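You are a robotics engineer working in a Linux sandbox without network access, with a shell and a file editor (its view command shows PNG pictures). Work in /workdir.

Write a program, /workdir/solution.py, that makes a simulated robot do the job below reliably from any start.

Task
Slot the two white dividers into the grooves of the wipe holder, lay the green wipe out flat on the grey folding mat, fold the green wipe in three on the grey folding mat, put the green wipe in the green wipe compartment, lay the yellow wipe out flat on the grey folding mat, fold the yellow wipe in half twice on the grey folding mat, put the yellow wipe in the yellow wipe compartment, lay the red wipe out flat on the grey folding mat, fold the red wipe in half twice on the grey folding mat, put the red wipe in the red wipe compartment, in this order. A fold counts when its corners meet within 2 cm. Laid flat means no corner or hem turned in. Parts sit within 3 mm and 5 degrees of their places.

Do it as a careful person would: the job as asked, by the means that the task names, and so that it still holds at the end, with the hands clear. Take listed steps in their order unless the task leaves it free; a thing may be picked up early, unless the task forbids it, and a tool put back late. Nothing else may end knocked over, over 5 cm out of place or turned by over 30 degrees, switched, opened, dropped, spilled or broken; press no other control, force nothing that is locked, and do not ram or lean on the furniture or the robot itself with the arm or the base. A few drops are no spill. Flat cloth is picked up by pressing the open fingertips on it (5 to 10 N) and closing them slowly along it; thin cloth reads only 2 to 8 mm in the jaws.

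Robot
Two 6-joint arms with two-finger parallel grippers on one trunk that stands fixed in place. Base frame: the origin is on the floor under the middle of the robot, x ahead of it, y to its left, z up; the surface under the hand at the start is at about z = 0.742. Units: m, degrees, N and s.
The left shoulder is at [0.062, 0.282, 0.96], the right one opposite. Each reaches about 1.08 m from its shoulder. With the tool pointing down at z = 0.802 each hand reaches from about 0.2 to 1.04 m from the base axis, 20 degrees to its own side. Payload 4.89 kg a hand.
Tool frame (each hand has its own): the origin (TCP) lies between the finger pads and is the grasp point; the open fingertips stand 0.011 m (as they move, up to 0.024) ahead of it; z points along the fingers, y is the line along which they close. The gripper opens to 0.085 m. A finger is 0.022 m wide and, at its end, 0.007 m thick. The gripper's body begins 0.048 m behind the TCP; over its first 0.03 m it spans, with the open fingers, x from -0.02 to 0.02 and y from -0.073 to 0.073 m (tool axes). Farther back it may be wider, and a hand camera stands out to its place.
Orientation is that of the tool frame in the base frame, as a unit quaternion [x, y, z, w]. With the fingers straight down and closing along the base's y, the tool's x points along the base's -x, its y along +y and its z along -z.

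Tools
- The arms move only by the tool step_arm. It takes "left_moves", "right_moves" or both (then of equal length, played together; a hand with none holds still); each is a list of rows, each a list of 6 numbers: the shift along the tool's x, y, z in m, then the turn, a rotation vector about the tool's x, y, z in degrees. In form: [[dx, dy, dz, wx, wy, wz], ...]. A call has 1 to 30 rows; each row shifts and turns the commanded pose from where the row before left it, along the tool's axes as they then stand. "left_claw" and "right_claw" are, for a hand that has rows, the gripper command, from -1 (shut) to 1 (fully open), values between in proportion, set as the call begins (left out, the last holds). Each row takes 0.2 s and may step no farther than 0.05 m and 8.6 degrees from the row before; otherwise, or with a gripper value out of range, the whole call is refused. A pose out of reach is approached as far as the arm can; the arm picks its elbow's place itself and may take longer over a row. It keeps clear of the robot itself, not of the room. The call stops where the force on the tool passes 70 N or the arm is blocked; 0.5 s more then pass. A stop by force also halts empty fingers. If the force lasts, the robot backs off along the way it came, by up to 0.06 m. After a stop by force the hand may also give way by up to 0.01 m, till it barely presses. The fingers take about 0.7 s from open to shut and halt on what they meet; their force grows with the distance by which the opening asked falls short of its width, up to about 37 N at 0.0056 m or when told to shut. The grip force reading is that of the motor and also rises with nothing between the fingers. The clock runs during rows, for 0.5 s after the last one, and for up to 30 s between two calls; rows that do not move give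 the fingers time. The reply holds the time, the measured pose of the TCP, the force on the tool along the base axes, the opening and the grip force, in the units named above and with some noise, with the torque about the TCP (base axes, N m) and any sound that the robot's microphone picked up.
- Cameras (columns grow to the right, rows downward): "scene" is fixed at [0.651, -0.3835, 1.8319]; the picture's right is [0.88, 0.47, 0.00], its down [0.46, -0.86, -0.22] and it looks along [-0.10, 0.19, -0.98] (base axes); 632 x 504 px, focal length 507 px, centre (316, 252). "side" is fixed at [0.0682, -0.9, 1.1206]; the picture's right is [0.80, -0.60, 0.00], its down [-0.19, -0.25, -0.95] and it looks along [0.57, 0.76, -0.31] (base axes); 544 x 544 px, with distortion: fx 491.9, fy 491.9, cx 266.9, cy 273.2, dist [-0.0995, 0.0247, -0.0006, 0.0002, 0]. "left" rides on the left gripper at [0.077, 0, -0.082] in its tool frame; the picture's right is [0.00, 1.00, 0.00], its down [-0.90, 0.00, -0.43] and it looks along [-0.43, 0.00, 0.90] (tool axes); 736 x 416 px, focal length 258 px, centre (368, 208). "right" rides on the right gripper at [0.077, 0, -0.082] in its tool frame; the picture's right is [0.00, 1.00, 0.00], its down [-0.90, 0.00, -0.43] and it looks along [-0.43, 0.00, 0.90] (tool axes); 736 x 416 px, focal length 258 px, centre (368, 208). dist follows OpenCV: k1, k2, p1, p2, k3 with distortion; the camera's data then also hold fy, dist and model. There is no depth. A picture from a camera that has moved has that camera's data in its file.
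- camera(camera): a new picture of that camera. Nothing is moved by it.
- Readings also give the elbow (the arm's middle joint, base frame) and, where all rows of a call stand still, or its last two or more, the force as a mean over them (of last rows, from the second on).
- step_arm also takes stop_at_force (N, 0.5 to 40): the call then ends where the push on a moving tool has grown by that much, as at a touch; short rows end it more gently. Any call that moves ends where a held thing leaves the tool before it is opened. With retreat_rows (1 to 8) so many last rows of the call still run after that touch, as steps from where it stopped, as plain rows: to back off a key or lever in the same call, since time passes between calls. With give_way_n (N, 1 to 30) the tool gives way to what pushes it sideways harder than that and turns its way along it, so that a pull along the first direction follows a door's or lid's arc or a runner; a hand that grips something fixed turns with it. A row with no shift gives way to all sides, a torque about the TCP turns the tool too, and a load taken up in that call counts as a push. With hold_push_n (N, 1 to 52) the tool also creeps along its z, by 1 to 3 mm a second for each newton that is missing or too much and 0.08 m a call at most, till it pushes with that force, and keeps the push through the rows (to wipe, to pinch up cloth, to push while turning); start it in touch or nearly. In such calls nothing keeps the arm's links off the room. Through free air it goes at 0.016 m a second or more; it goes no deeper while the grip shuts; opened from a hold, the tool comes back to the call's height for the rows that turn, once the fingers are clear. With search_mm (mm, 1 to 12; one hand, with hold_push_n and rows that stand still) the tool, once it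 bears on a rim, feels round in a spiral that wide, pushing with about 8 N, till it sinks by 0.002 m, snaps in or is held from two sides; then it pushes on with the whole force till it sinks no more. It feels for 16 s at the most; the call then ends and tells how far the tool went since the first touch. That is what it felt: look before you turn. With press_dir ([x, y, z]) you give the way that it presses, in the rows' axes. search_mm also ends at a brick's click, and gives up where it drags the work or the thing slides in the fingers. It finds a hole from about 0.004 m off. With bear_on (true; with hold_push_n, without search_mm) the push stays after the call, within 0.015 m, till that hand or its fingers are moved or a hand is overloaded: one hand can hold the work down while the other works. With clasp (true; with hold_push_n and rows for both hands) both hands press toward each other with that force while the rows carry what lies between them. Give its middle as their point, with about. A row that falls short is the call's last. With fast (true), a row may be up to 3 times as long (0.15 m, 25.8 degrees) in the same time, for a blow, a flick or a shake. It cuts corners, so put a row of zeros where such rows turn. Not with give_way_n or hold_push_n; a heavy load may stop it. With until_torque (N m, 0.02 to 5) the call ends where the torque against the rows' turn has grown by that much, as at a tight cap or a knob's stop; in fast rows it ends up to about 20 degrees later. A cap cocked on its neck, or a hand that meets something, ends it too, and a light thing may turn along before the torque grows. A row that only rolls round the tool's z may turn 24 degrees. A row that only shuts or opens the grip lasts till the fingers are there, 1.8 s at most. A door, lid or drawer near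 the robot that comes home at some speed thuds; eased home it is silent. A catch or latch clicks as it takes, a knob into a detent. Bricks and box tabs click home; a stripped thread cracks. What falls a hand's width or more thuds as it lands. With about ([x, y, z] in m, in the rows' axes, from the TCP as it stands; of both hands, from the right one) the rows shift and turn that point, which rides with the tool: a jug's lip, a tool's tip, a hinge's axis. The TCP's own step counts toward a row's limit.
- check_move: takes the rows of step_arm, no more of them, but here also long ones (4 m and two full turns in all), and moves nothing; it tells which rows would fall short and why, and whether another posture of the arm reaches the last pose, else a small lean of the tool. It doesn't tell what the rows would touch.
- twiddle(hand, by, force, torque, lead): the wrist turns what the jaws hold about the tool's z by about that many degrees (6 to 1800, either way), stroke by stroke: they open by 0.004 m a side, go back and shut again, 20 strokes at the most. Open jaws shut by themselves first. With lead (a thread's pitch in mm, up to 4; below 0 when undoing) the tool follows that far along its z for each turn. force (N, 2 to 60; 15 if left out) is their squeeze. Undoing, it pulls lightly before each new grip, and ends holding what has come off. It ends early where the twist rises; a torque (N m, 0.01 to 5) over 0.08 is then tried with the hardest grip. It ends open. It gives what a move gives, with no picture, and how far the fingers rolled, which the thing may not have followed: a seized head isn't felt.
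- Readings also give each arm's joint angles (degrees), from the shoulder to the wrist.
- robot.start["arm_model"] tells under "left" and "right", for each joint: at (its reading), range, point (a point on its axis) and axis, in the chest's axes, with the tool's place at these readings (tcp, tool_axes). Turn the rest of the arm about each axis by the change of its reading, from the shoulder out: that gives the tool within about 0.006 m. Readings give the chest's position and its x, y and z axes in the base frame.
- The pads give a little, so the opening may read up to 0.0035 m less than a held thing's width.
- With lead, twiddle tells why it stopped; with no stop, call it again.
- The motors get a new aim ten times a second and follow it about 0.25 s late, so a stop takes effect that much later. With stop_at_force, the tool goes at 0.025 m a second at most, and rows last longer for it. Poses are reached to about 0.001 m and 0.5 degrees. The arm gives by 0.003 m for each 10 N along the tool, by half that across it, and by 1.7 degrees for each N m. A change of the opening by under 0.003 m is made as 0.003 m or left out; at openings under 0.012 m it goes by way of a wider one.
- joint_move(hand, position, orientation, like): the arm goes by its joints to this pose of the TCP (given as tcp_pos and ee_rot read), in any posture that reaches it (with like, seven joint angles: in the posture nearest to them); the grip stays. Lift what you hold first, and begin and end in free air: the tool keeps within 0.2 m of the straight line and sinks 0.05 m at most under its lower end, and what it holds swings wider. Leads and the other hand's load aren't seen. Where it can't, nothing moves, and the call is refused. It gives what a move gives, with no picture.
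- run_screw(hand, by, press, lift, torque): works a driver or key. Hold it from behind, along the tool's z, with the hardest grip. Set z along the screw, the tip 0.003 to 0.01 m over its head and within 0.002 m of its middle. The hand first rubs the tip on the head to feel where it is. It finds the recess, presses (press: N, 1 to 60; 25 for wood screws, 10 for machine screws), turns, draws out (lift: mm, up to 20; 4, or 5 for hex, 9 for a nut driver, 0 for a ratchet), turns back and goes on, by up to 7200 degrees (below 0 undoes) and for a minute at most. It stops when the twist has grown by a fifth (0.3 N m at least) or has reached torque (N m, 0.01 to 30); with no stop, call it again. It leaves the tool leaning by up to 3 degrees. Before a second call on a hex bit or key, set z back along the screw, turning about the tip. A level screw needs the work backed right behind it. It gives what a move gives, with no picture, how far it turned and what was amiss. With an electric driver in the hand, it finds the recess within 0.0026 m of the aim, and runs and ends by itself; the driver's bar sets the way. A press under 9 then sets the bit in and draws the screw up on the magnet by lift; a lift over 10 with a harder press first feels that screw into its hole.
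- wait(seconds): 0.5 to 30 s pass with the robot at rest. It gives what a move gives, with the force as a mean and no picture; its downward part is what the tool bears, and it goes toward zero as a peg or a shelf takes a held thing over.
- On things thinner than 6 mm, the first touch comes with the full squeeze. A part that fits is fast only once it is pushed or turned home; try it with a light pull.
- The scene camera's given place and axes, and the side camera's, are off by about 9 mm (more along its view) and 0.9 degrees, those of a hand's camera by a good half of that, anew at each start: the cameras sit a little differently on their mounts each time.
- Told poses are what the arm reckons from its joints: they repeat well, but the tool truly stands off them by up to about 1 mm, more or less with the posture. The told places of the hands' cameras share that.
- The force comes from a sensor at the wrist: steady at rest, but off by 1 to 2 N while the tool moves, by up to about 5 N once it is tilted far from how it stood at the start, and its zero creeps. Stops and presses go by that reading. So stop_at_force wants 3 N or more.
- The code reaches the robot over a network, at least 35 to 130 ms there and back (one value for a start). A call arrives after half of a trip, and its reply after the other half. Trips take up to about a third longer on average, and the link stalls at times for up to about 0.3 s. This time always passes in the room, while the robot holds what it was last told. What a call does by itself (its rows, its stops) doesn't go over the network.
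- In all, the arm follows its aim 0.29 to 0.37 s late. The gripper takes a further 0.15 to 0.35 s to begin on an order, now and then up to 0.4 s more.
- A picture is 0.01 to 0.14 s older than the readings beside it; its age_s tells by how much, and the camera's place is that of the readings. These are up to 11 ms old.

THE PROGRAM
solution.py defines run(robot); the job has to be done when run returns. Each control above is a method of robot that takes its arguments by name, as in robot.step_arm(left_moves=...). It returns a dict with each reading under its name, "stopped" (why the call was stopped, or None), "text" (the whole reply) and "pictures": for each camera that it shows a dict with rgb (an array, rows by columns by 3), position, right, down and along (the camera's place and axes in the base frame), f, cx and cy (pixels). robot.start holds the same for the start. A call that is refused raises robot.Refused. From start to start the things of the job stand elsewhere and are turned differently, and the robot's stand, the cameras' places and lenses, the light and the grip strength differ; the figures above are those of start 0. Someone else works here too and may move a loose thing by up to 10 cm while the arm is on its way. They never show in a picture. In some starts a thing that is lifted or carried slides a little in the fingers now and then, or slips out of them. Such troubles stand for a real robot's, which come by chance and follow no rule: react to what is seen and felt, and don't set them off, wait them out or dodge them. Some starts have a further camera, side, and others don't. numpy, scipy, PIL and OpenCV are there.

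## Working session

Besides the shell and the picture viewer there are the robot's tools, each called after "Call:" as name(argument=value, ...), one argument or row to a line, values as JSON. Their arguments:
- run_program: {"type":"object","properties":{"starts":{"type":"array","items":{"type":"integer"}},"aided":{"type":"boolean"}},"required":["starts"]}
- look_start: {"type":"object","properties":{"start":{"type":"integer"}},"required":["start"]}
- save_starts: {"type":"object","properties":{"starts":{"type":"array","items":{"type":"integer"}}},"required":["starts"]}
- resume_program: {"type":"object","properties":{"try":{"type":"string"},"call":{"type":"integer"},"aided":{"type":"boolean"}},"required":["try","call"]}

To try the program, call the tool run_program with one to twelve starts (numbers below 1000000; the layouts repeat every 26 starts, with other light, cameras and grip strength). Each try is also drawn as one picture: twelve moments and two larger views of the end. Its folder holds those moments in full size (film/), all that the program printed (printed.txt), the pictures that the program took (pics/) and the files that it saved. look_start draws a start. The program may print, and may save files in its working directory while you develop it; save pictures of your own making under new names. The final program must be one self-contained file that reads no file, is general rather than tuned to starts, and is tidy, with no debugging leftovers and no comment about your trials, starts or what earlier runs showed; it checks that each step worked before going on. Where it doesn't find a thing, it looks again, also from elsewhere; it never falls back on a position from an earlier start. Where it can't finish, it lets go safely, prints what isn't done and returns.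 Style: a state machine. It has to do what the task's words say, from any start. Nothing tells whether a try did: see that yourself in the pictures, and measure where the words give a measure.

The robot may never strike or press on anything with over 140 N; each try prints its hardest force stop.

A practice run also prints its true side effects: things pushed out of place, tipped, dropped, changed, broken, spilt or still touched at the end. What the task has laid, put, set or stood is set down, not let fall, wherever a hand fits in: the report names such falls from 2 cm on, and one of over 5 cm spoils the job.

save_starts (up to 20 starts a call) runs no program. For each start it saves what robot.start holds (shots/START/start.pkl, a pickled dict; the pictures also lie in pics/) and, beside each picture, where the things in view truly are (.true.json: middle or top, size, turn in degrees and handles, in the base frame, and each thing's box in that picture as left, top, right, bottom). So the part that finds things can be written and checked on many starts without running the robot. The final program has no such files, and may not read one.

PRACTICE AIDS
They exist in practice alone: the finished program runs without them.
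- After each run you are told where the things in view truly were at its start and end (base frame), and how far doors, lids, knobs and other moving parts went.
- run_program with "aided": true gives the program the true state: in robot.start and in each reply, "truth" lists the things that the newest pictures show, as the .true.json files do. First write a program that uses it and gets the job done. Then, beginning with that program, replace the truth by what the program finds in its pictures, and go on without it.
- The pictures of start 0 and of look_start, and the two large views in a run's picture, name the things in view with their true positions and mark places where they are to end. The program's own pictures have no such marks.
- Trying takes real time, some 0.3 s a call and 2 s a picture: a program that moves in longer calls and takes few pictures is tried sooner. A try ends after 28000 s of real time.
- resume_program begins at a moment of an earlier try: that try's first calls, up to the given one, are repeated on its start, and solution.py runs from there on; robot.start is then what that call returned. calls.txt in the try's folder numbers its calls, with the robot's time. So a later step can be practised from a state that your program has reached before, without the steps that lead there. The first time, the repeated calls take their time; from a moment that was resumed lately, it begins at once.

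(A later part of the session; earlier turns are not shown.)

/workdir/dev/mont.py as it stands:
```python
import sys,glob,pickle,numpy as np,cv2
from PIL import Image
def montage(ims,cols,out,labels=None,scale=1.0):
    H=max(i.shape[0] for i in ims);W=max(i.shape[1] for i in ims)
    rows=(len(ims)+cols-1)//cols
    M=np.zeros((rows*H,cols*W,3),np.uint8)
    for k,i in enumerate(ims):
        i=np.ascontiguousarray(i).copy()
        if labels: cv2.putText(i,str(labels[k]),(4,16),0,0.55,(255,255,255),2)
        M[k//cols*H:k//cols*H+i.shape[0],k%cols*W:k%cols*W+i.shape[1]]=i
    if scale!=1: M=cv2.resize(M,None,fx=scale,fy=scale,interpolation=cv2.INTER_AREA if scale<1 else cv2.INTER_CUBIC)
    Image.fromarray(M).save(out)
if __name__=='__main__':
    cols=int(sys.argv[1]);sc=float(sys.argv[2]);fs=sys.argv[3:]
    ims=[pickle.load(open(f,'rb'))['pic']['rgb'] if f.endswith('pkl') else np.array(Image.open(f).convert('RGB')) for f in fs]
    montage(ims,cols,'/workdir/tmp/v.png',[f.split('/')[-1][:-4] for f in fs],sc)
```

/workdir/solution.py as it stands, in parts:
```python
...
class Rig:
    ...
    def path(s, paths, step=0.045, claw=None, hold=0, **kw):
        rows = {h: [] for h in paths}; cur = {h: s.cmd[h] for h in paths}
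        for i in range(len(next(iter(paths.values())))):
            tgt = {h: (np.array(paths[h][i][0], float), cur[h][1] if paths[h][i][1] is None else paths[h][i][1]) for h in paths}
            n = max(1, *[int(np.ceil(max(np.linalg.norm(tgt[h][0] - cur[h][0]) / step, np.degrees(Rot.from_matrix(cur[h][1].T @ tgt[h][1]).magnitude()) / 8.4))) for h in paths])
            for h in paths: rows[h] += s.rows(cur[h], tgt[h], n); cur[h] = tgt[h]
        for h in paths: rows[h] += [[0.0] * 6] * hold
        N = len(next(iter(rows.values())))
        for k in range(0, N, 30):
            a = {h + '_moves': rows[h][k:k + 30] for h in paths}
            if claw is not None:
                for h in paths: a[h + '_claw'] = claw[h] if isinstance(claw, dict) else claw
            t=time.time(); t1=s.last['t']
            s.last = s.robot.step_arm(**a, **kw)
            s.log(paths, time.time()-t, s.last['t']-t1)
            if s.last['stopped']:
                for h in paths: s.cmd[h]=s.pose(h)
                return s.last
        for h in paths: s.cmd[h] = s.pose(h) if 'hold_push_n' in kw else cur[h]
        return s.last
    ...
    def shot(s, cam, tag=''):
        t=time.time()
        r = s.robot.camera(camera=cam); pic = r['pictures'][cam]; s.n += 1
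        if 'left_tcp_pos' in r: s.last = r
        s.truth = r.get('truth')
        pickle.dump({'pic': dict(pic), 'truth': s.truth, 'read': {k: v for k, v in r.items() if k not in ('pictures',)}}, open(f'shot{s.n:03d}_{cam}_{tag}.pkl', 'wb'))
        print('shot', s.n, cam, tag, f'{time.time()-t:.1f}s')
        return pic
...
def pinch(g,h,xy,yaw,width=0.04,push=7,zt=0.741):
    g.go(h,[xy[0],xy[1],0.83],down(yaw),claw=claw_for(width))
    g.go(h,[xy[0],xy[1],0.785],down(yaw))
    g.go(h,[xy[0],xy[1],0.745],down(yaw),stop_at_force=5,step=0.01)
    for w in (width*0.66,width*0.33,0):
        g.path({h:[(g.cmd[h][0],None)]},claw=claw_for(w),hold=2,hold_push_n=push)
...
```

```bash
cd /workdir; R=$(ls -d runs/* | tail -1); cut -c1-400 $R/printed.txt; python3 dev/mont.py 3 0.8 $R/shot*.pkl
```

```text
t=2.3 real 1.4/sim 2.3 r [0.4492, -0.5496, 1.0497] F[-0.3, 1.2, 0.5] o0.0853 g0.0  
t=4.8 real 1.5/sim 2.5 l [0.7842, 0.0866, 0.936] F[0.4, -0.4, 1.1] o0.0853 g0.1  
shot 1 left top 0.8s
t=6.5 real 1.4/sim 1.7 l [0.7555, 0.1653, 0.8347] F[0.5, -0.4, 0.2] o0.04 g0.1  
t=7.4 real 1.1/sim 0.9 l [0.7569, 0.1644, 0.7901] F[0.2, -0.2, 0.2] o0.04 g0.2  
t=9.4 real 3.6/sim 2.0 l [0.7579, 0.1647, 0.7661] F[0.7, 0.1, 2.0] o0.04 g0.1 stopped in row 5 (left hand): the force on the tool changed by as much as was asked; the commanded pose now lies on the row's line, as far along as the tool got 
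t=11.1 real 3.3/sim 1.7 l [0.7582, 0.1637, 0.7668] F[0.3, -2.0, 6.0] o0.0265 g1.1  
t=13.2 real 4.9/sim 2.1 l [0.7583, 0.1639, 0.7674] F[0.3, -1.1, 6.1] o0.0109 g0.6  
t=19.2 real 14.7/sim 6.0 l [0.7585, 0.1645, 0.767] F[-1.4, 0.1, 6.8] o0.0031 g4.8  
shot 2 left pinched 1.2s
t=21.0 real 4.2/sim 1.8 l [0.7654, 0.1498, 0.8463] F[0.4, -0.6, -0.3] o0.0016 g36.7  
shot 3 left lift 0.9s
[{'name': 'green wipe', 'centre': [0.796, 0.081, 0.762], 'corners': [[0.718, -0.014, 0.751], [0.814, -0.033, 0.741], [0.856, 0.119, 0.752], [0.765, 0.171, 0.741]], 'top_z': 0.844, 'own_corners': [[0.827, 0.118, 0.741], [0.77, 0.15, 0.831], [0.766, -0.015, 0.741], [0.88, 0.017, 0.743]], 'lies_open': 0.3}]
t=23.5 real 6.3/sim 2.5 l [0.7658, 0.1497, 1.2166] F[0.5, -0.3, -0.5] o0.0016 g37.3  
t=25.8 real 5.4/sim 2.3 l [0.5397, -0.1, 1.2169] F[0.4, 0.0, -0.5] o0.0016 g37.1  
shot 4 side lift 1.4s
[{'name': 'green wipe', 'centre': [0.552, -0.126, 1.036], 'corners': [[0.478, -0.124, 0.993], [0.502, -0.205, 0.953], [0.614, -0.123, 0.92], [0.601, -0.064, 0.939]], 'top_z': 1.212, 'own_corners': [[0.526, -0.106, 0.941], [0.545, -0.1, 1.202], [0.549, -0.114, 0.995], [0.547, -0.192, 0.868]], 'lies_open': 0.17}]
shot 5 left hang 0.8s
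t=27.2 real 3.0/sim 1.4 l [0.5402, -0.0998, 1.1167] F[0.1, 0.0, 0.3] o0.0016 g36.4  
shot 6 side lift 1.1s
[{'name': 'green wipe', 'centre': [0.563, -0.108, 0.934], 'corners': [[0.482, -0.105, 0.891], [0.523, -0.168, 0.836], [0.647, -0.093, 0.827], [0.626, -0.05, 0.843]], 'top_z': 1.111, 'own_corners': [[0.532, -0.088, 0.84], [0.545, -0.1, 1.101], [0.555, -0.099, 0.893], [0.573, -0.136, 0.759]], 'lies_open': 0.15}]
t=31.1 real 9.9/sim 3.9 l [0.5401, 0.2002, 0.7677] F[0.4, -1.1, 1.7] o0.0016 g37.2  
shot 7 side lay 1.3s
[{'name': 'green wipe', 'centre': [0.548, 0.039, 0.754], 'corners': [[0.472, -0.049, 0.749], [0.573, -0.141, 0.746], [0.561, 0.199, 0.758], [0.537, 0.2, 0.743]], 'top_z': 0.779, 'own_corners': [[0.535, 0.022, 0.742], [0.545, 0.2, 0.752], [0.543, 0.043, 0.757], [0.573, -0.141, 0.746]], 'lies_open': 0.47}]
t=33.3 real 4.3/sim 2.2 l [0.54, 0.2001, 0.7681] F[0.5, -0.6, 0.1] o0.0421 g0.2  
t=34.5 real 2.7/sim 1.2 l [0.5398, 0.2003, 0.8674] F[0.4, -0.5, -0.2] o0.0421 g0.0  
t=36.4 real 1.3/sim 1.9 l [0.6199, -0.0, 0.9679] F[0.2, -0.7, 1.2] o0.0853 g0.0  
shot 8 left top 1.0s
[{'name': 'green wipe', 'centre': [0.549, 0.038, 0.754], 'corners': [[0.472, -0.049, 0.749], [0.573, -0.141, 0.746], [0.563, 0.203, 0.749], [0.552, 0.204, 0.754]], 'top_z': 0.779, 'own_corners': [[0.535, 0.022, 0.742], [0.552, 0.204, 0.754], [0.544, 0.041, 0.758], [0.573, -0.141, 0.746]], 'lies_open': 0.47}]
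t=39.9 real 2.0/sim 3.5 l [0.4502, 0.5495, 1.0474] F[0.7, -0.3, 0.1] o0.0853 g0.1  
shot 9 scene top 0.7s
```

View /workdir/tmp/v.png

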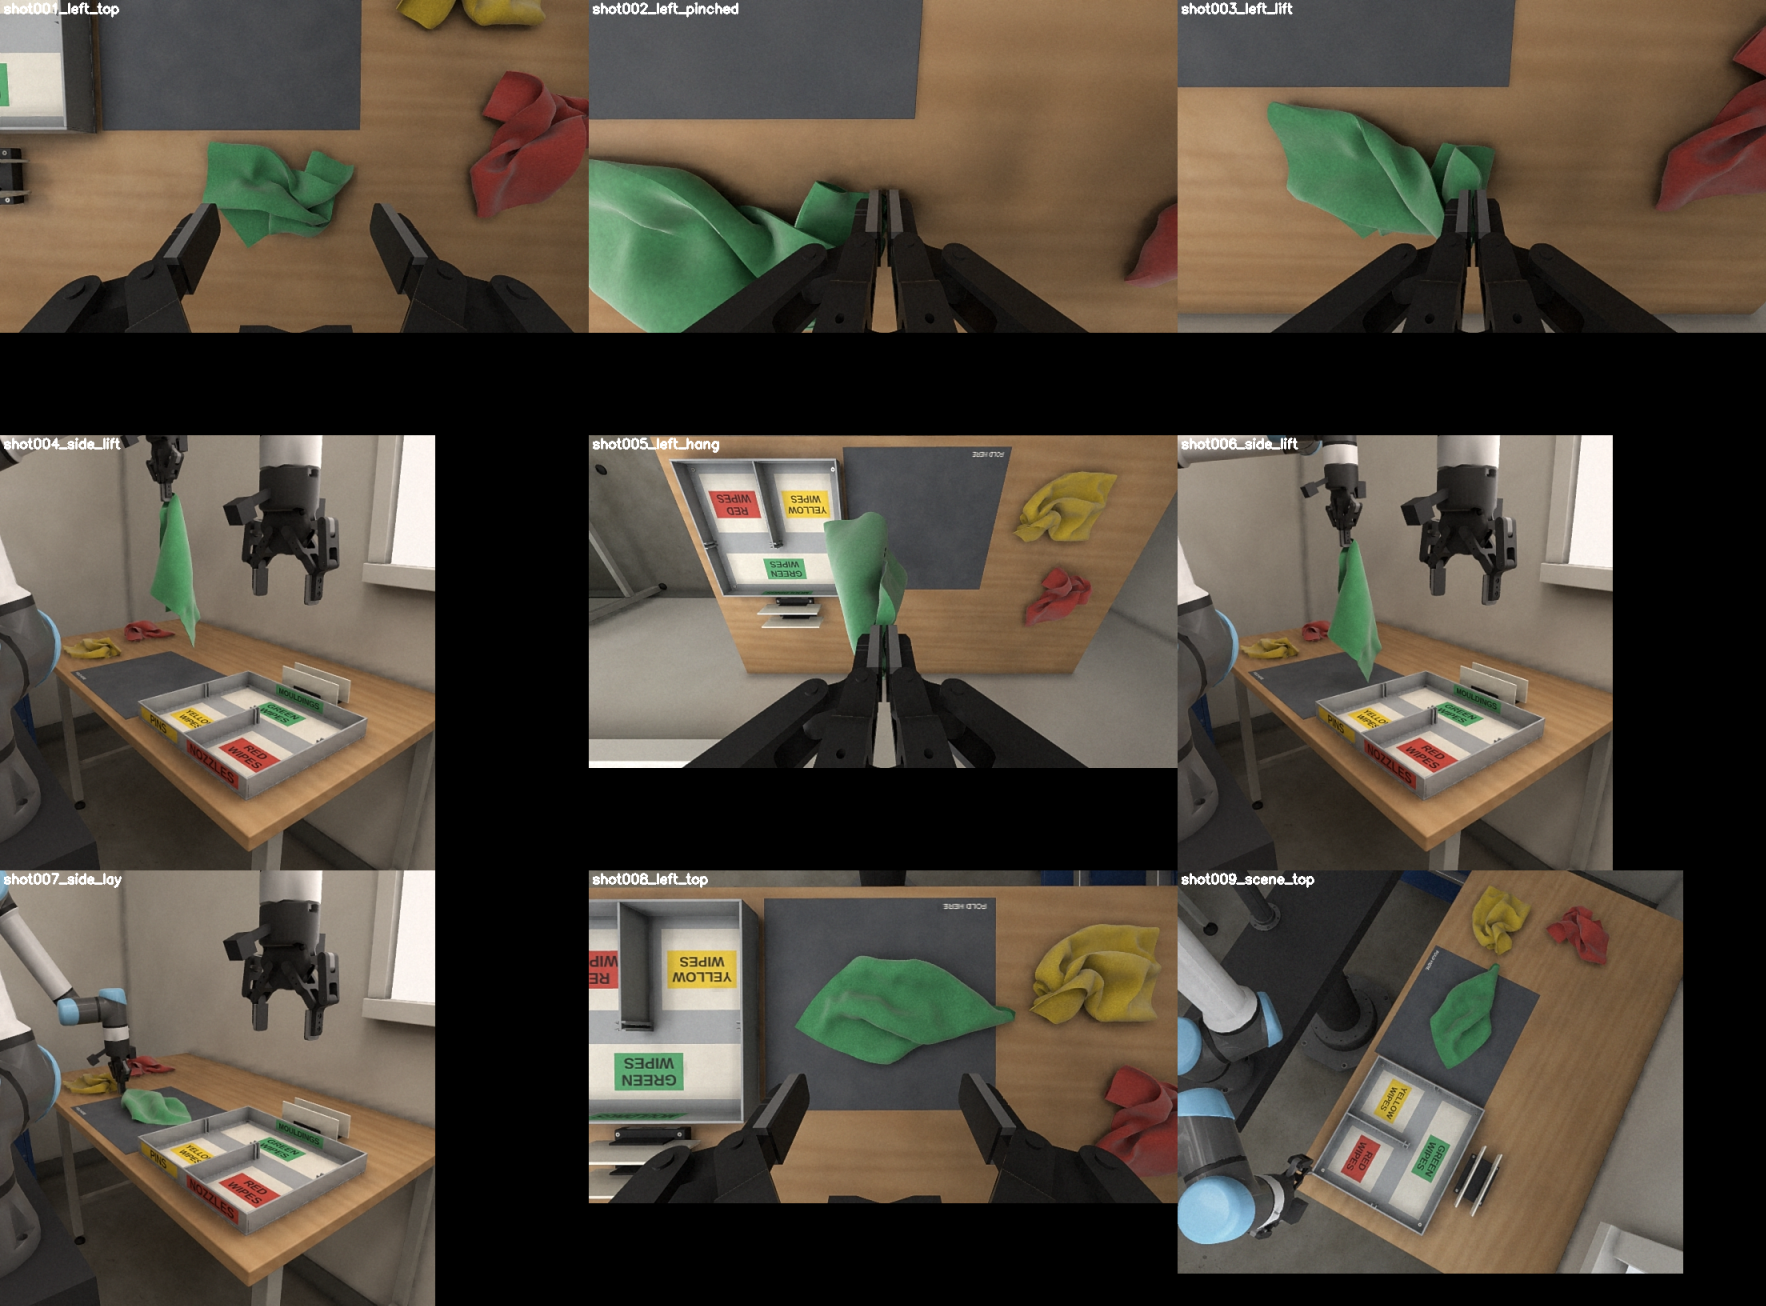

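```bash
cd /workdir; which gcc cc g++ clang tcc; df -h /workdir | tail -1; cat > tmp/kin.py <<'E'
import pickle,numpy as np
s=pickle.load(open('shots/0/start.pkl','rb'))
for h in ('left','right'):
    m=s['arm_model'][h]; P=np.array(m['point']);A=np.array(m['axis']);tcp=np.array(m['tcp']);z=np.array(m['tool_axes'])[2]
    n=A[1]
    def inpl(v): return v-n*(v@n)
    print(h,'upper',np.linalg.norm(inpl(P[3]-P[1])),'fore',np.linalg.norm(inpl(P[4]-P[3])),'shoulder off',inpl(P[1]-P[0]))
    W=P[5]+A[5]*((P[6]-P[5])@A[5])
    print('W',W,'len',np.linalg.norm(W-tcp),'d5',np.linalg.norm(inpl(W-P[4])),'d4',(W-P[0])@n, 'elbow off',(P[3]-P[0])@n,(P[4]-P[0])@n)
E
python3 tmp/kin.py; sed -n 2p runs/003_start0/printed.txt
```

```text
/dev/vda        252G  1.6G   80G   2% /
left upper 0.4250243935511866 fore 0.39200787163071976 shoulder off [-4.643010e-05  1.149747e-05  0.000000e+00]
W [0.62490729 0.29560029 0.30550002] len 0.24200011480378097 d5 0.10006426990288528 d4 -0.13399069 elbow off -0.006973350000000005 -0.0070659799999999795
right upper 0.4249628399026422 fore 0.3920218354233561 shoulder off [-4.1268e-05 -6.1925e-06  0.0000e+00]
W [ 0.57791283 -0.23071338  0.35220006] len 0.2420002296306313 d5 0.09997383560662877 d4 0.13396828 elbow off 0.006982089999999999 0.00695860999999999
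dict_keys(['stopped', 'text', 't', 'left_tcp_pos', 'left_ee_rot', 'left_force', 'left_torque', 'left_opening', 'left_gripper_force', 'left_joint angles', 'left_elbow', 'right_tcp_pos', 'right_ee_rot', 'right_force', 'right_torque', 'right_opening', 'right_gripper_force', 'right_joint angles', 'right_elbow', 'chest position', 'chest axes', 'truth', 'pictures', 'arm_model'])which: no gcc in (/usr/local/sbin:/usr/local/bin:/usr/sbin:/usr/bin:/sbin:/bin)
which: no cc in (/usr/local/sbin:/usr/local/bin:/usr/sbin:/usr/bin:/sbin:/bin)
which: no g++ in (/usr/local/sbin:/usr/local/bin:/usr/sbin:/usr/bin:/sbin:/bin)
which: no clang in (/usr/local/sbin:/usr/local/bin:/usr/sbin:/usr/bin:/sbin:/bin)
which: no tcc in (/usr/local/sbin:/usr/local/bin:/usr/sbin:/usr/bin:/sbin:/bin)
```

```bash
cd /workdir; cat > tmp/col.py <<'E'
import pickle,numpy as np,cv2,json
def proj(p,P):
    d=np.asarray(P)-p['position']; z=d@p['along']
    return np.array([p['cx']+p['f']*(d@p['right'])/z,p['cy']+p['f']*(d@p['down'])/z])
for i in range(26):
    s=pickle.load(open(f'shots/{i}/start.pkl','rb'))
    for cam in ('scene','left'):
        p=s['pictures'][cam]
        T={t['name']:t for t in json.load(open(f'shots/{i}/pics/000_scene.true.json'))['things']}
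        m=np.array(T['grey folding mat']['top'])
        pts={'g':T['green wipe']['centre'],'y':T.get('yellow wipe',{}).get('centre',[0,0,0]),'r':T['red wipe']['centre'],'mat':m+[0.1,0.1,0],'wood':m+[0.12,0.2,0]}
        o=[]
        for k,P in pts.items():
            u,v=proj(p,P).astype(int)
            if 6<u<p['rgb'].shape[1]-6 and 6<v<p['rgb'].shape[0]-6:
                c=np.median(p['rgb'][v-5:v+6,u-5:u+6].reshape(-1,3),0)
                h=cv2.cvtColor((c/255).astype(np.float32)[None,None],cv2.COLOR_RGB2HSV)[0,0]
                o.append(f'{k} h{h[0]:3.0f} s{h[1]:.2f} v{h[2]:.2f}')
            else: o.append(k+' '*17)
        print(i,cam[0],' | '.join(o))
E
python3 tmp/col.py
```

```text
0 s g h134 s0.37 v0.36 | y h 45 s0.62 v0.45 | r h  3 s0.60 v0.37 | mat h216 s0.08 v0.25 | wood h 31 s0.44 v0.52
0 l g h134 s0.49 v0.31 | y h 45 s0.82 v0.26 | r h  5 s0.55 v0.42 | mat h225 s0.05 v0.33 | wood h 30 s0.42 v0.64
1 s g h120 s0.33 v0.26 | y h 43 s0.66 v0.43 | r h  5 s0.61 v0.41 | mat h240 s0.01 v0.28 | wood h 30 s0.45 v0.56
1 l g h123 s0.36 v0.23 | y h 47 s0.67 v0.47 | r h  6 s0.61 v0.42 | mat h192 s0.06 v0.30 | wood h 34 s0.44 v0.57
2 s g h133 s0.47 v0.35 | y h 45 s0.71 v0.42 | r h  5 s0.60 v0.38 | mat h210 s0.03 v0.28 | wood h 30 s0.44 v0.58
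2 l g h 45 s0.24 v0.13 | y h 47 s0.66 v0.43 | r h  4 s0.60 v0.43 | mat h220 s0.11 v0.33 | wood h 30 s0.42 v0.56
3 s g h132 s0.40 v0.40 | y h 44 s0.78 v0.38 | r h  4 s0.64 v0.42 | mat h300 s0.01 v0.28 | wood h 29 s0.45 v0.59
3 l g h135 s0.46 v0.38 | y h 44 s0.71 v0.34 | r h  2 s0.52 v0.42 | mat h240 s0.03 v0.26 | wood h 30 s0.45 v0.53
4 s g h141 s0.37 v0.30 | y h 48 s0.68 v0.47 | r h  2 s0.59 v0.35 | mat h218 s0.12 v0.25 | wood h 33 s0.39 v0.46
4 l g h134 s0.48 v0.28 | y h 46 s0.74 v0.40 | r h  3 s0.58 v0.44 | mat h228 s0.07 v0.28 | wood h 30 s0.44 v0.53
5 s g h129 s0.42 v0.49 | y h 45 s0.67 v0.65 | r h  5 s0.64 v0.50 | mat h300 s0.01 v0.32 | wood h 31 s0.47 v0.64
5 l g h 32 s0.38 v0.13 | y h 43 s0.75 v0.49 | r h  5 s0.63 v0.42 | mat h 30 s0.06 v0.27 | wood h 30 s0.49 v0.57
6 s g h127 s0.43 v0.29 | y h 42 s0.74 v0.45 | r h  5 s0.69 v0.55 | mat h  0 s0.04 v0.29 | wood h 28 s0.51 v0.59
6 l g h 30 s0.35 v0.13 | y h 41 s0.69 v0.39 | r h  5 s0.61 v0.50 | mat h300 s0.01 v0.31 | wood h 30 s0.46 v0.65
7 s g h132 s0.42 v0.43 | y h 44 s0.58 v0.40 | r h  5 s0.63 v0.40 | mat h240 s0.01 v0.28 | wood h 31 s0.48 v0.55
7 l g h114 s0.26 v0.32 | y h 42 s0.60 v0.30 | r h  6 s0.54 v0.48 | mat h  0 s0.01 v0.27 | wood h 30 s0.47 v0.56
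8 s g h134 s0.43 v0.32 | y h 45 s0.80 v0.33 | r h  6 s0.52 v0.36 | mat h210 s0.03 v0.25 | wood h 31 s0.47 v0.51
8 l g h120 s0.32 v0.33 | y                  | r h  6 s0.57 v0.38 | mat h 20 s0.04 v0.31 | wood h 30 s0.45 v0.63
9 s g h131 s0.45 v0.38 | y h 30 s0.23 v0.17 | r h  5 s0.64 v0.51 | mat h  0 s0.00 v0.30 | wood h 31 s0.46 v0.59
9 l g h 36 s0.22 v0.09 | y h 46 s0.60 v0.34 | r h  4 s0.54 v0.41 | mat h207 s0.13 v0.28 | wood h 35 s0.40 v0.51
10 s g h134 s0.44 v0.31 | y h 40 s0.05 v0.25 | r h  5 s0.62 v0.40 | mat h210 s0.06 v0.25 | wood h 31 s0.44 v0.49
10 l g h128 s0.40 v0.31 | y h 44 s0.72 v0.38 | r h  5 s0.64 v0.35 | mat h  0 s0.00 v0.25 | wood h 30 s0.48 v0.52
11 s g h137 s0.38 v0.44 | y h 46 s0.71 v0.52 | r h  5 s0.62 v0.38 | mat h206 s0.08 v0.33 | wood h 32 s0.42 v0.62
11 l g h 26 s0.23 v0.12 | y h 44 s0.70 v0.41 | r h  6 s0.55 v0.43 | mat h220 s0.04 v0.28 | wood h 30 s0.44 v0.56
12 s g h136 s0.46 v0.39 | y h 48 s0.62 v0.53 | r h  5 s0.58 v0.37 | mat h210 s0.08 v0.29 | wood h 31 s0.45 v0.53
12 l g h141 s0.50 v0.41 | y h 47 s0.61 v0.43 | r h  1 s0.57 v0.38 | mat h213 s0.11 v0.32 | wood h 33 s0.39 v0.58
13 s g h127 s0.45 v0.31 | y h 48 s0.38 v0.27 | r h  5 s0.60 v0.45 | mat h180 s0.02 v0.25 | wood h 32 s0.46 v0.51
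13 l g h133 s0.45 v0.16 | y h 46 s0.83 v0.25 | r h  4 s0.56 v0.38 | mat h225 s0.07 v0.22 | wood h 31 s0.43 v0.43
14 s g h128 s0.40 v0.35 | y h 41 s0.69 v0.33 | r h  5 s0.65 v0.44 | mat h  0 s0.02 v0.25 | wood h 28 s0.47 v0.51
14 l g h136 s0.39 v0.35 | y h 44 s0.68 v0.47 | r h  4 s0.62 v0.45 | mat h240 s0.05 v0.29 | wood h 29 s0.46 v0.53
15 s g h134 s0.48 v0.29 | y h 44 s0.72 v0.30 | r h  4 s0.65 v0.42 | mat h225 s0.06 v0.27 | wood h 30 s0.45 v0.53
15 l g h132 s0.46 v0.27 | y h 43 s0.81 v0.33 | r h  6 s0.53 v0.31 | mat h240 s0.02 v0.23 | wood h 30 s0.47 v0.47
16 s g h125 s0.32 v0.29 | y h 44 s0.76 v0.38 | r h  4 s0.64 v0.40 | mat h270 s0.03 v0.26 | wood h 28 s0.47 v0.53
16 l g h135 s0.43 v0.37 | y h 44 s0.70 v0.42 | r h  5 s0.58 v0.35 | mat h220 s0.04 v0.29 | wood h 29 s0.44 v0.60
17 s g h131 s0.44 v0.43 | y h 44 s0.74 v0.47 | r h  5 s0.65 v0.51 | mat h  0 s0.01 v0.30 | wood h 32 s0.45 v0.60
17 l g h129 s0.48 v0.37 | y h 43 s0.70 v0.42 | r h  5 s0.63 v0.45 | mat h  0 s0.00 v0.29 | wood h 30 s0.46 v0.60
18 s g h140 s0.42 v0.42 | y h 47 s0.60 v0.53 | r h  4 s0.58 v0.44 | mat h213 s0.11 v0.31 | wood h218 s0.11 v0.29
18 l g h138 s0.47 v0.29 | y h 47 s0.55 v0.29 | r h  4 s0.61 v0.36 | mat h220 s0.08 v0.29 | wood h 32 s0.41 v0.54
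19 s g h126 s0.35 v0.43 | y h 41 s0.61 v0.60 | r h  5 s0.69 v0.42 | mat h300 s0.04 v0.33 | wood h 28 s0.49 v0.64
19 l g h 17 s0.23 v0.12 | y h 44 s0.80 v0.32 | r h  2 s0.40 v0.47 | mat h231 s0.08 v0.34 | wood h 30 s0.41 v0.63
20 s g h137 s0.51 v0.40 | y h 46 s0.54 v0.44 | r h  6 s0.53 v0.45 | mat h197 s0.09 v0.32 | wood h 35 s0.42 v0.60
20 l g h 36 s0.23 v0.17 | y h 44 s0.80 v0.36 | r h  6 s0.61 v0.30 | mat h 20 s0.04 v0.28 | wood h 31 s0.47 v0.59
21 s g h135 s0.42 v0.36 | y h 45 s0.67 v0.44 | r h  3 s0.61 v0.45 | mat h228 s0.06 v0.33 | wood h 31 s0.41 v0.63
21 l g h132 s0.47 v0.28 | y h 47 s0.61 v0.47 | r h  4 s0.48 v0.52 | mat h207 s0.10 v0.35 | wood h 37 s0.40 v0.62
22 s g h137 s0.50 v0.37 | y h 47 s0.71 v0.50 | r h  5 s0.60 v0.48 | mat h210 s0.08 v0.28 | wood h210 s0.06 v0.28
22 l g h134 s0.47 v0.38 | y h 44 s0.63 v0.57 | r h  5 s0.70 v0.32 | mat h210 s0.03 v0.29 | wood h 31 s0.43 v0.60
23 s g h132 s0.45 v0.35 | y h 44 s0.70 v0.45 | r h  4 s0.66 v0.40 | mat h300 s0.02 v0.25 | wood h 30 s0.47 v0.51
23 l g h133 s0.45 v0.28 | y h 46 s0.73 v0.45 | r h  5 s0.59 v0.38 | mat h225 s0.05 v0.29 | wood h 30 s0.42 v0.56
24 s g h141 s0.52 v0.37 | y h 48 s0.68 v0.46 | r h  4 s0.57 v0.53 | mat h207 s0.10 v0.37 | wood h 35 s0.38 v0.66
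24 l g h132 s0.46 v0.27 | y h 43 s0.64 v0.48 | r h  4 s0.61 v0.49 | mat h225 s0.04 v0.35 | wood h 33 s0.42 v0.65
25 s g h134 s0.44 v0.46 | y h 17 s0.12 v0.22 | r h  4 s0.62 v0.52 | mat h280 s0.04 v0.30 | wood h 28 s0.48 v0.59
25 l g h130 s0.42 v0.45 | y h 45 s0.67 v0.72 | r h  5 s0.60 v0.50 | mat h  0 s0.03 v0.35 | wood h 30 s0.47 v0.69
```

```bash
cd /workdir; mkdir -p src; cat > src/a_head.py <<'E'
"""Slots two dividers into a wipe holder, then flattens, folds and stows three wipes."""
from dataclasses import dataclass, replace

import cv2
import numpy as np
from scipy import ndimage
from scipy.optimize import least_squares
from scipy.spatial.transform import Rotation

HANDS = ("left", "right")
SIDE = {"left": 1.0, "right": -1.0}
OTHER = {"left": "right", "right": "left"}
UP = np.array([0.0, 0.0, 1.0])


class StepFailed(Exception):
    """A step did not give the result that it should."""


def unit(v):
    v = np.asarray(v, float)
    return v / max(np.linalg.norm(v), 1e-9)


def dist(a, b):
    return float(np.linalg.norm(np.asarray(a) - np.asarray(b)))


def perp(v):
    return np.array([-v[1], v[0]])


def cross(a, b):
    return a[0] * b[1] - a[1] * b[0]


def heading(v):
    return float(np.degrees(np.arctan2(v[1], v[0])))


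def toward(degrees):
    return np.array([np.cos(np.radians(degrees)), np.sin(np.radians(degrees))])


def wrap(degrees, period=360.0):
    return (degrees + period / 2) % period - period / 2


def at(xy, z):
    return np.array([xy[0], xy[1], z], float)

E
cat > src/b_motion.py <<'E'

# ---------------------------------------------------------------- arms

FULL_OPENING = 0.085
TIP = 0.024                 # fingertips ahead of the TCP with the jaws nearly shut
TOOL_LENGTH = 0.242         # wrist centre to TCP
WRIST_LINK = 0.100
WRIST_OFFSET = 0.134        # wrist centre beside the plane of the arm
ARM_SPAN = 0.812            # upper arm and forearm, almost stretched


@dataclass(frozen=True)
class Pose:
    """A TCP pose. The hand camera faces along `yaw`; `lean` is the horizontal
    direction in which the fingers point, its length their angle from the vertical."""
    pos: np.ndarray
    yaw: float = 0.0
    lean: tuple = (0.0, 0.0)

    @property
    def axes(self):
        tilt = Rotation.from_rotvec([self.lean[1], -self.lean[0], 0.0], degrees=True)
        turn = Rotation.from_euler("z", self.yaw, degrees=True)
        return (tilt * turn).as_matrix() @ np.diag([-1.0, 1.0, -1.0])

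    @property
    def tip(self):
        return self.pos + TIP * self.axes[:, 2]

    @staticmethod
    def with_tip(tip, yaw=0.0, lean=(0.0, 0.0)):
        pose = Pose(np.asarray(tip, float), yaw, tuple(lean))
        return pose.shifted(-TIP * pose.axes[:, 2])

    @staticmethod
    def from_axes(pos, axes, near_yaw):
        z = axes[:, 2]
        lean = unit(z[:2]) * np.degrees(np.arccos(np.clip(-z[2], -1, 1)))
        turn = Pose(pos, 0.0, lean).axes.T @ axes
        yaw = -np.degrees(np.arctan2(turn[1, 0], turn[0, 0]))
        return Pose(np.array(pos, float), near_yaw + wrap(yaw - near_yaw), tuple(lean))

    def shifted(self, by):
        return replace(self, pos=self.pos + np.asarray(by, float))

    def raised(self, by):
        return self.shifted(by * UP)

    def at_height(self, z):
        return replace(self, pos=at(self.pos, z))

    def blend(self, other, t):
        lean = (1 - t) * np.asarray(self.lean) + t * np.asarray(other.lean)
        return Pose((1 - t) * self.pos + t * other.pos, (1 - t) * self.yaw + t * other.yaw, tuple(lean))

    def angle_to(self, other):
        return float(np.hypot(self.yaw - other.yaw, dist(self.lean, other.lean)))


def claw_for(opening):
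    return float(np.clip(2 * opening / FULL_OPENING - 1, -1, 1))


class Arms:
    """Turns paths of poses into step_arm calls and keeps track of the commanded poses."""

    def __init__(self, robot):
        self.robot = robot
        self.reading = robot.start
        chest = np.array(robot.start["chest position"])
        self.shoulder = {h: chest + robot.start["arm_model"][h]["point"][0] for h in HANDS}
        self.aim = {h: Pose(np.zeros(3)) for h in HANDS}
        self.aim = {h: self.measured(h) for h in HANDS}

    def measured(self, hand):
        axes = Rotation.from_quat(self.reading[hand + "_ee_rot"]).as_matrix()
        return Pose.from_axes(self.reading[hand + "_tcp_pos"], axes, self.aim[hand].yaw)

    def opening(self, hand):
        return self.reading[hand + "_opening"]

    def force(self, hand):
        return np.array(self.reading.get(hand + "_mean force", self.reading[hand + "_force"]))

    def links(self, hand, pose):
        """The wrist centre, the end of the forearm and the heading of the arm's plane."""
        z = pose.axes[:, 2]
        centre = pose.pos - TOOL_LENGTH * z
        out = (centre - self.shoulder[hand])[:2]
        offset = np.degrees(np.arcsin(min(1.0, WRIST_OFFSET / np.linalg.norm(out))))
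        azimuth = heading(out) + SIDE[hand] * offset
        normal = at(perp(toward(azimuth)), 0.0)
        forearm_end = centre - WRIST_LINK * unit(np.cross(z, normal)) + SIDE[hand] * WRIST_OFFSET * normal
        return centre, forearm_end, azimuth

    def spare_reach(self, hand, pose):
        """How far the pose is inside the arm's reach (m); below zero it is out of reach."""
        _, forearm_end, azimuth = self.links(hand, pose)
        span = dist(forearm_end, self.shoulder[hand])
        return min(ARM_SPAN - span, span - 0.17, (165.0 - abs(pose.yaw - azimuth)) / 100)

    def move(self, paths, step=0.048, opening=None, rest=0, **options):
        """Leads one or both hands through their poses; returns why it was stopped, or None."""
        paths = {h: [p] if isinstance(p, Pose) else list(p) for h, p in paths.items()}
        turn_step = 24.0 if options.get("fast") else 8.3
        poses = {h: [self.aim[h]] for h in paths}
        for goals in zip(*paths.values()):
            legs = [(h, poses[h][-1], goal) for h, goal in zip(paths, goals)]
            count = max(max(dist(a.pos, b.pos) / step, a.angle_to(b) / turn_step) for _, a, b in legs)
            count = max(1, int(np.ceil(count)))
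            for h, a, b in legs:
                poses[h] += [a.blend(b, k / count) for k in range(1, count + 1)]
        for h in paths:
            poses[h] += [poses[h][-1]] * rest
        total = len(next(iter(poses.values()))) - 1
        for first in range(0, total, 30):
            part = {h: poses[h][first:first + 31] for h in paths}
            call = {h + "_moves": [self._row(a, b) for a, b in zip(p, p[1:])] for h, p in part.items()}
            if opening is not None:
                call.update({h + "_claw": claw_for(opening) for h in paths})
            t_real, t_sim = time.time(), self.reading["t"]  #DBG
            self.reading = self.robot.step_arm(**call, **options)
            dbg_move(self, part, t_real, t_sim, options)  #DBG
            for h in paths:
                self._track(h, part[h][-1], pressing=bool(options.keys() & {"hold_push_n", "stop_at_force"}))
            if self.reading["stopped"]:
                return self.reading["stopped"]
        return None

    def grip(self, hands, opening, rest=0, **options):
        return self.move({h: self.aim[h] for h in hands}, opening=opening, rest=rest, **options)

    def wait(self, seconds):
        self.reading = self.robot.wait(seconds=seconds)

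    def _track(self, hand, wanted, pressing):
        """Where the arm did not get to its aim, the robot goes on from where the tool stands."""
        actual = self.measured(hand)
        if pressing:
            along = actual.axes[:, 2]
            actual = actual.shifted(0.0003 * max(0.0, -self.force(hand) @ along) * along)
        arrived = dist(actual.pos, wanted.pos) < 0.0012 and actual.angle_to(wanted) < 0.7
        self.aim[hand] = wanted if arrived else actual

    @staticmethod
    def _row(a, b):
        shift = a.axes.T @ (b.pos - a.pos)
        turn = Rotation.from_matrix(a.axes.T @ b.axes).as_rotvec(degrees=True)
        return [round(float(v), 6) for v in (*shift, *turn)]

E
cat > src/dbg.py <<'E'

import time, pickle, os, sys, json  #DBG
np.set_printoptions(precision=4, suppress=True, linewidth=200)
T0 = time.time()
def log(*a):
    with open('log.txt', 'a') as f: print(f'[{time.time()-T0:5.0f}]', *a, file=f)
NCALL = [0]
def dbg_move(arms, part, t_real, t_sim, options):
    L = arms.reading
    s = ' '.join(f"{h[0]} {L[h+'_tcp_pos']} e{1000*dist(L[h+'_tcp_pos'],part[h][-1].pos):.0f} F{L[h+'_force']} o{L[h+'_opening']}" for h in part)
    extra = [l for l in L['text'].split('\n') if not (l.startswith(('t:', 'left_', 'right_', 'chest', 'truth')) or 'joints allow' in l)]
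    log(f"  t={L['t']:.1f} ({L['t']-t_sim:.1f}s, real {time.time()-t_real:.1f})", s, options or '', (L['stopped'] or '')[:110], [e[:200] for e in extra if not L['stopped'] or e[:30] not in L['stopped']] or '')
def truth_of(reply, name):
    return [t for t in (reply.get('truth') or []) if t['name'] == name]
def save_img(name, rgb):
    cv2.imwrite(name + '.jpg', np.ascontiguousarray(rgb[..., ::-1]), [cv2.IMWRITE_JPEG_QUALITY, 92])
def save_pkl(name, obj):
    pickle.dump(obj, open(name + '.pkl', 'wb'))
E
cat > dev/x_common.py <<'E'

class Ex:
    def __init__(s, robot):
        s.robot = robot; s.a = Arms(robot); s.n = 0; s.T = {t['name']: t for t in robot.start['truth']}
        s.mat = np.array(s.T['grey folding mat']['top'])
    def shot(s, cam, tag=''):
        r = s.robot.camera(camera=cam); s.n += 1
        for t in r.get('truth') or []: s.T[t['name']] = t
        pic = dict(r['pictures'][cam])
        save_pkl(f'shot{s.n:03d}_{cam}_{tag}', {'pic': pic, 'truth': r.get('truth'), 'read': {k: v for k, v in r.items() if k != 'pictures'}})
        return pic
    def corners(s, name):
        return np.array(s.T[name]['own_corners'])
    def report(s, name, tag):
        c = s.corners(name); t = s.T[name]
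        log(tag, name, 'open', t['lies_open'], 'top', t['top_z'], 'sides', [round(dist(c[i], c[(i+1) % 4]), 3) for i in range(4)], (c - s.mat).round(3).tolist(), {k: v for k, v in t.items() if k not in ('name','centre','corners','top_z','own_corners','lies_open')})
    def park(s, h): return Pose(at(s.mat[:2] + [-0.1, SIDE[h]*0.38], 1.03))
    def look(s, name, tag, h='left'):
        s.a.move({h: Pose(s.mat + [-0.013, 0, 0.37]), OTHER[h]: s.park(OTHER[h])}, step=0.12, fast=True, opening=0.085)
        s.shot(h, tag); s.report(name, tag)
    def pinch(s, poses, width=0.03, push=7, mode='hold'):
        a = s.a
        a.move({h: [p.at_height(max(a.aim[h].pos[2], 0.9)), p.raised(0.04)] for h, p in poses.items()}, step=0.12, fast=True, opening=width)
        a.move({h: p.raised(0.008) for h, p in poses.items()})
        if mode == 'hold':
            a.grip(poses, None, rest=2, hold_push_n=push)
            a.grip(poses, 0.0, rest=2, hold_push_n=push)
        elif mode == 'plain':
            a.grip(poses, None, rest=2, hold_push_n=push)
            a.grip(poses, 0.0)
        elif mode == 'one':
            a.grip(poses, 0.0, rest=2, hold_push_n=push)
E
cat > dev/e3.py <<'E'

def run(robot):
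    e = Ex(robot); a = e.a; mat = e.mat
    k = int(round(robot.start['left_tcp_pos'][0]*1e4))
    name = {6251:'green wipe',5034:'yellow wipe',5476:'red wipe'}[k]
    mode = {6251:'hold',5034:'plain',5476:'hold'}[k]
    c = e.corners(name); m = np.array(e.T[name]['centre'])
    i = int(np.argmax(c[:,2]*10+np.linalg.norm(c[:,:2]-m[:2],axis=1)))
    p = c[i,:2] + 0.015*unit((m-c[i])[:2])
    a.move({'right': e.park('right')}, step=0.12, fast=True)
    h='left'
    def lay(h, d, length=0.36):
        P=a.aim[h]
        s0=mat[:2]-d*0.10; s1=mat[:2]+d*length/2
        a.move({h:[P.at_height(1.2), replace(P,pos=at(s0,1.2))]})
        a.wait(1.0)
        e.shot('side','hang'); e.report(name,'hang')
        L=1.2-TIP-e.corners(name)[:,2].min()
        a.move({h:[replace(P,pos=at(s0-d*0.05,0.741+TIP+L+0.01)), replace(P,pos=at(s1,0.741+TIP+0.006))]},step=0.04)
        a.grip([h],0.03)
        a.move({h:a.aim[h].raised(0.08)})
    e.pinch({h: Pose.with_tip(at(p,0.741), wrap(heading(m-c[i])+90,180))}, mode=mode)
    lay(h,unit([1,1]))
    e.look(name,'lay1')
    c=e.corners(name); j=int(np.argmin(c[:,0]+c[:,1]))
    m = np.array(e.T[name]['centre'])
    # hem pinch: tail corner plus a point on one of its hems, taken from the true neighbour's side
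    p=c[j,:2]+0.015*unit((m-c[j])[:2])
    e.pinch({h: Pose.with_tip(at(p,0.741), wrap(heading(m-c[j])+90,180))}, mode=mode)
    e.shot(h,'pinched')
    lay(h,unit([1,1]))
    e.look(name,'lay2')
E
cat > build.sh <<'E'
#!/bin/bash
# usage: build.sh files...
cat src/a_head.py src/dbg.py src/b_motion.py "$@" > solution.py && python3 -m py_compile solution.py
E
chmod +x build.sh; ./build.sh dev/x_common.py dev/e3.py
```

```text
(no output)
```

Call:
run_program(
  starts=[0,1,2],
  aided=true,
)

```text
start 0: the program ran to its end; ended at 46 s after 26 calls; force stops 0; side effects: none; picture: runs/005_start0/film.png
truly, at the start (base frame, m): white divider middle [0.751, -0.365, 0.78], turned -90.0 degrees; white divider middle [0.795, -0.365, 0.78], turned -90.0 degrees; green wipe middle [0.797, 0.071, 0.754], its own corners [[0.825, 0.111, 0.741], [0.758, 0.168, 0.753], [0.774, -0.025, 0.741], [0.88, 0.017, 0.743]], 29% lying open; grey folding mat top [0.538, -0.005, 0.741], turned -90.0 degrees; green wipe compartment top [0.644, -0.373, 0.744], turned -90.0 degrees; yellow wipe middle [0.503, 0.321, 0.756], its own corners [[0.481, 0.269, 0.741], [0.549, 0.222, 0.754], [0.501, 0.393, 0.744], [0.45, 0.409, 0.741]], 35% lying open; yellow wipe compartment top [0.482, -0.287, 0.744], turned -90.0 degrees; red wipe middle [0.726, 0.407, 0.757], its own corners [[0.687, 0.435, 0.741], [0.633, 0.367, 0.76], [0.809, 0.396, 0.741], [0.765, 0.482, 0.743]], 26% lying open; red wipe compartment top [0.482, -0.459, 0.744], turned -90.0 degrees
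truly, at the end (base frame, m): white divider middle [0.751, -0.365, 0.78], turned -90.0 degrees; white divider middle [0.795, -0.365, 0.78], turned -90.0 degrees; green wipe middle [0.576, -0.017, 0.755], its own corners [[0.509, 0.007, 0.742], [0.685, 0.126, 0.743], [0.556, 0.027, 0.742], [0.545, -0.198, 0.741]], 42% lying open; grey folding mat top [0.538, -0.005, 0.741], turned -90.0 degrees; green wipe compartment top [0.644, -0.373, 0.744], turned -90.0 degrees; yellow wipe middle [0.503, 0.321, 0.756], its own corners [[0.481, 0.269, 0.741], [0.549, 0.222, 0.754], [0.501, 0.393, 0.744], [0.45, 0.409, 0.741]], 35% lying open; yellow wipe compartment top [0.482, -0.287, 0.744], turned -90.0 degrees; red wipe middle [0.726, 0.407, 0.757], its own corners [[0.687, 0.435, 0.741], [0.633, 0.367, 0.76], [0.809, 0.396, 0.741], [0.765, 0.482, 0.743]], 26% lying open; red wipe compartment top [0.482, -0.459, 0.744], turned -90.0 degrees

start 1: the program ran to its end; ended at 44 s after 26 calls; force stops 0; side effects: none; picture: runs/005_start1/film.png
truly, at the start (base frame, m): white divider middle [0.751, -0.365, 0.78], turned -90.0 degrees; white divider middle [0.795, -0.365, 0.78], turned -90.0 degrees; green wipe middle [0.838, 0.109, 0.756], its own corners [[0.867, 0.136, 0.741], [0.816, 0.205, 0.761], [0.777, 0.029, 0.741], [0.871, 0.015, 0.743]], 26% lying open; grey folding mat top [0.538, -0.005, 0.741], turned -90.0 degrees; green wipe compartment top [0.644, -0.373, 0.744], turned -90.0 degrees; yellow wipe middle [0.483, 0.298, 0.756], its own corners [[0.459, 0.273, 0.741], [0.521, 0.205, 0.758], [0.55, 0.387, 0.741], [0.451, 0.408, 0.742]], 30% lying open; yellow wipe compartment top [0.482, -0.287, 0.744], turned -90.0 degrees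; red wipe middle [0.72, 0.34, 0.755], its own corners [[0.682, 0.363, 0.741], [0.62, 0.293, 0.756], [0.81, 0.3, 0.741], [0.819, 0.416, 0.742]], 33% lying open; red wipe compartment top [0.482, -0.459, 0.744], turned -90.0 degrees
truly, at the end (base frame, m): white divider middle [0.751, -0.365, 0.78], turned -90.0 degrees; white divider middle [0.795, -0.365, 0.78], turned -90.0 degrees; green wipe middle [0.838, 0.109, 0.756], its own corners [[0.867, 0.136, 0.741], [0.816, 0.205, 0.761], [0.777, 0.029, 0.741], [0.871, 0.015, 0.743]], 26% lying open; grey folding mat top [0.538, -0.005, 0.741], turned -90.0 degrees; green wipe compartment top [0.644, -0.373, 0.744], turned -90.0 degrees; yellow wipe middle [0.55, 0.022, 0.756], its own corners [[0.559, -0.03, 0.742], [0.679, 0.14, 0.755], [0.526, -0.033, 0.767], [0.415, -0.074, 0.747]], 43% lying open; yellow wipe compartment top [0.482, -0.287, 0.744], turned -90.0 degrees; red wipe middle [0.72, 0.34, 0.755], its own corners [[0.682, 0.363, 0.741], [0.62, 0.293, 0.756], [0.81, 0.3, 0.741], [0.819, 0.416, 0.742]], 33% lying open; red wipe compartment top [0.482, -0.459, 0.744], turned -90.0 degrees

start 2: the program ran to its end; ended at 48 s after 26 calls; force stops 0; side effects: none; picture: runs/005_start2/film.png
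truly, at the start (base frame, m): white divider middle [0.751, -0.465, 0.78], turned -90.0 degrees; white divider middle [0.795, -0.465, 0.78], turned -90.0 degrees; green wipe middle [0.819, -0.05, 0.757], its own corners [[0.842, -0.022, 0.741], [0.789, 0.05, 0.756], [0.741, -0.131, 0.741], [0.886, -0.163, 0.742]], 36% lying open; grey folding mat top [0.538, -0.105, 0.741], turned -90.0 degrees; green wipe compartment top [0.644, -0.473, 0.744], turned -90.0 degrees; yellow wipe middle [0.497, 0.294, 0.757], its own corners [[0.483, 0.26, 0.741], [0.556, 0.209, 0.759], [0.536, 0.397, 0.741], [0.422, 0.389, 0.744]], 30% lying open; yellow wipe compartment top [0.482, -0.387, 0.744], turned -90.0 degrees; red wipe middle [0.749, 0.25, 0.756], its own corners [[0.721, 0.272, 0.741], [0.647, 0.233, 0.752], [0.825, 0.172, 0.741], [0.873, 0.306, 0.744]], 35% lying open; red wipe compartment top [0.482, -0.559, 0.744], turned -90.0 degrees
truly, at the end (base frame, m): white divider middle [0.751, -0.465, 0.78], turned -90.0 degrees; white divider middle [0.795, -0.465, 0.78], turned -90.0 degrees; green wipe middle [0.819, -0.05, 0.757], its own corners [[0.842, -0.022, 0.741], [0.789, 0.05, 0.756], [0.741, -0.131, 0.741], [0.886, -0.163, 0.742]], 36% lying open; grey folding mat top [0.538, -0.105, 0.741], turned -90.0 degrees; green wipe compartment top [0.644, -0.473, 0.744], turned -90.0 degrees; yellow wipe middle [0.497, 0.294, 0.757], its own corners [[0.483, 0.26, 0.741], [0.556, 0.209, 0.759], [0.536, 0.397, 0.741], [0.422, 0.389, 0.744]], 30% lying open; yellow wipe compartment top [0.482, -0.387, 0.744], turned -90.0 degrees; red wipe middle [0.563, -0.115, 0.754], its own corners [[0.511, -0.104, 0.742], [0.46, -0.221, 0.742], [0.576, -0.208, 0.75], [0.664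, 0.025, 0.754]], 41% lying open; red wipe compartment top [0.482, -0.559, 0.744], turned -90.0 degrees
```

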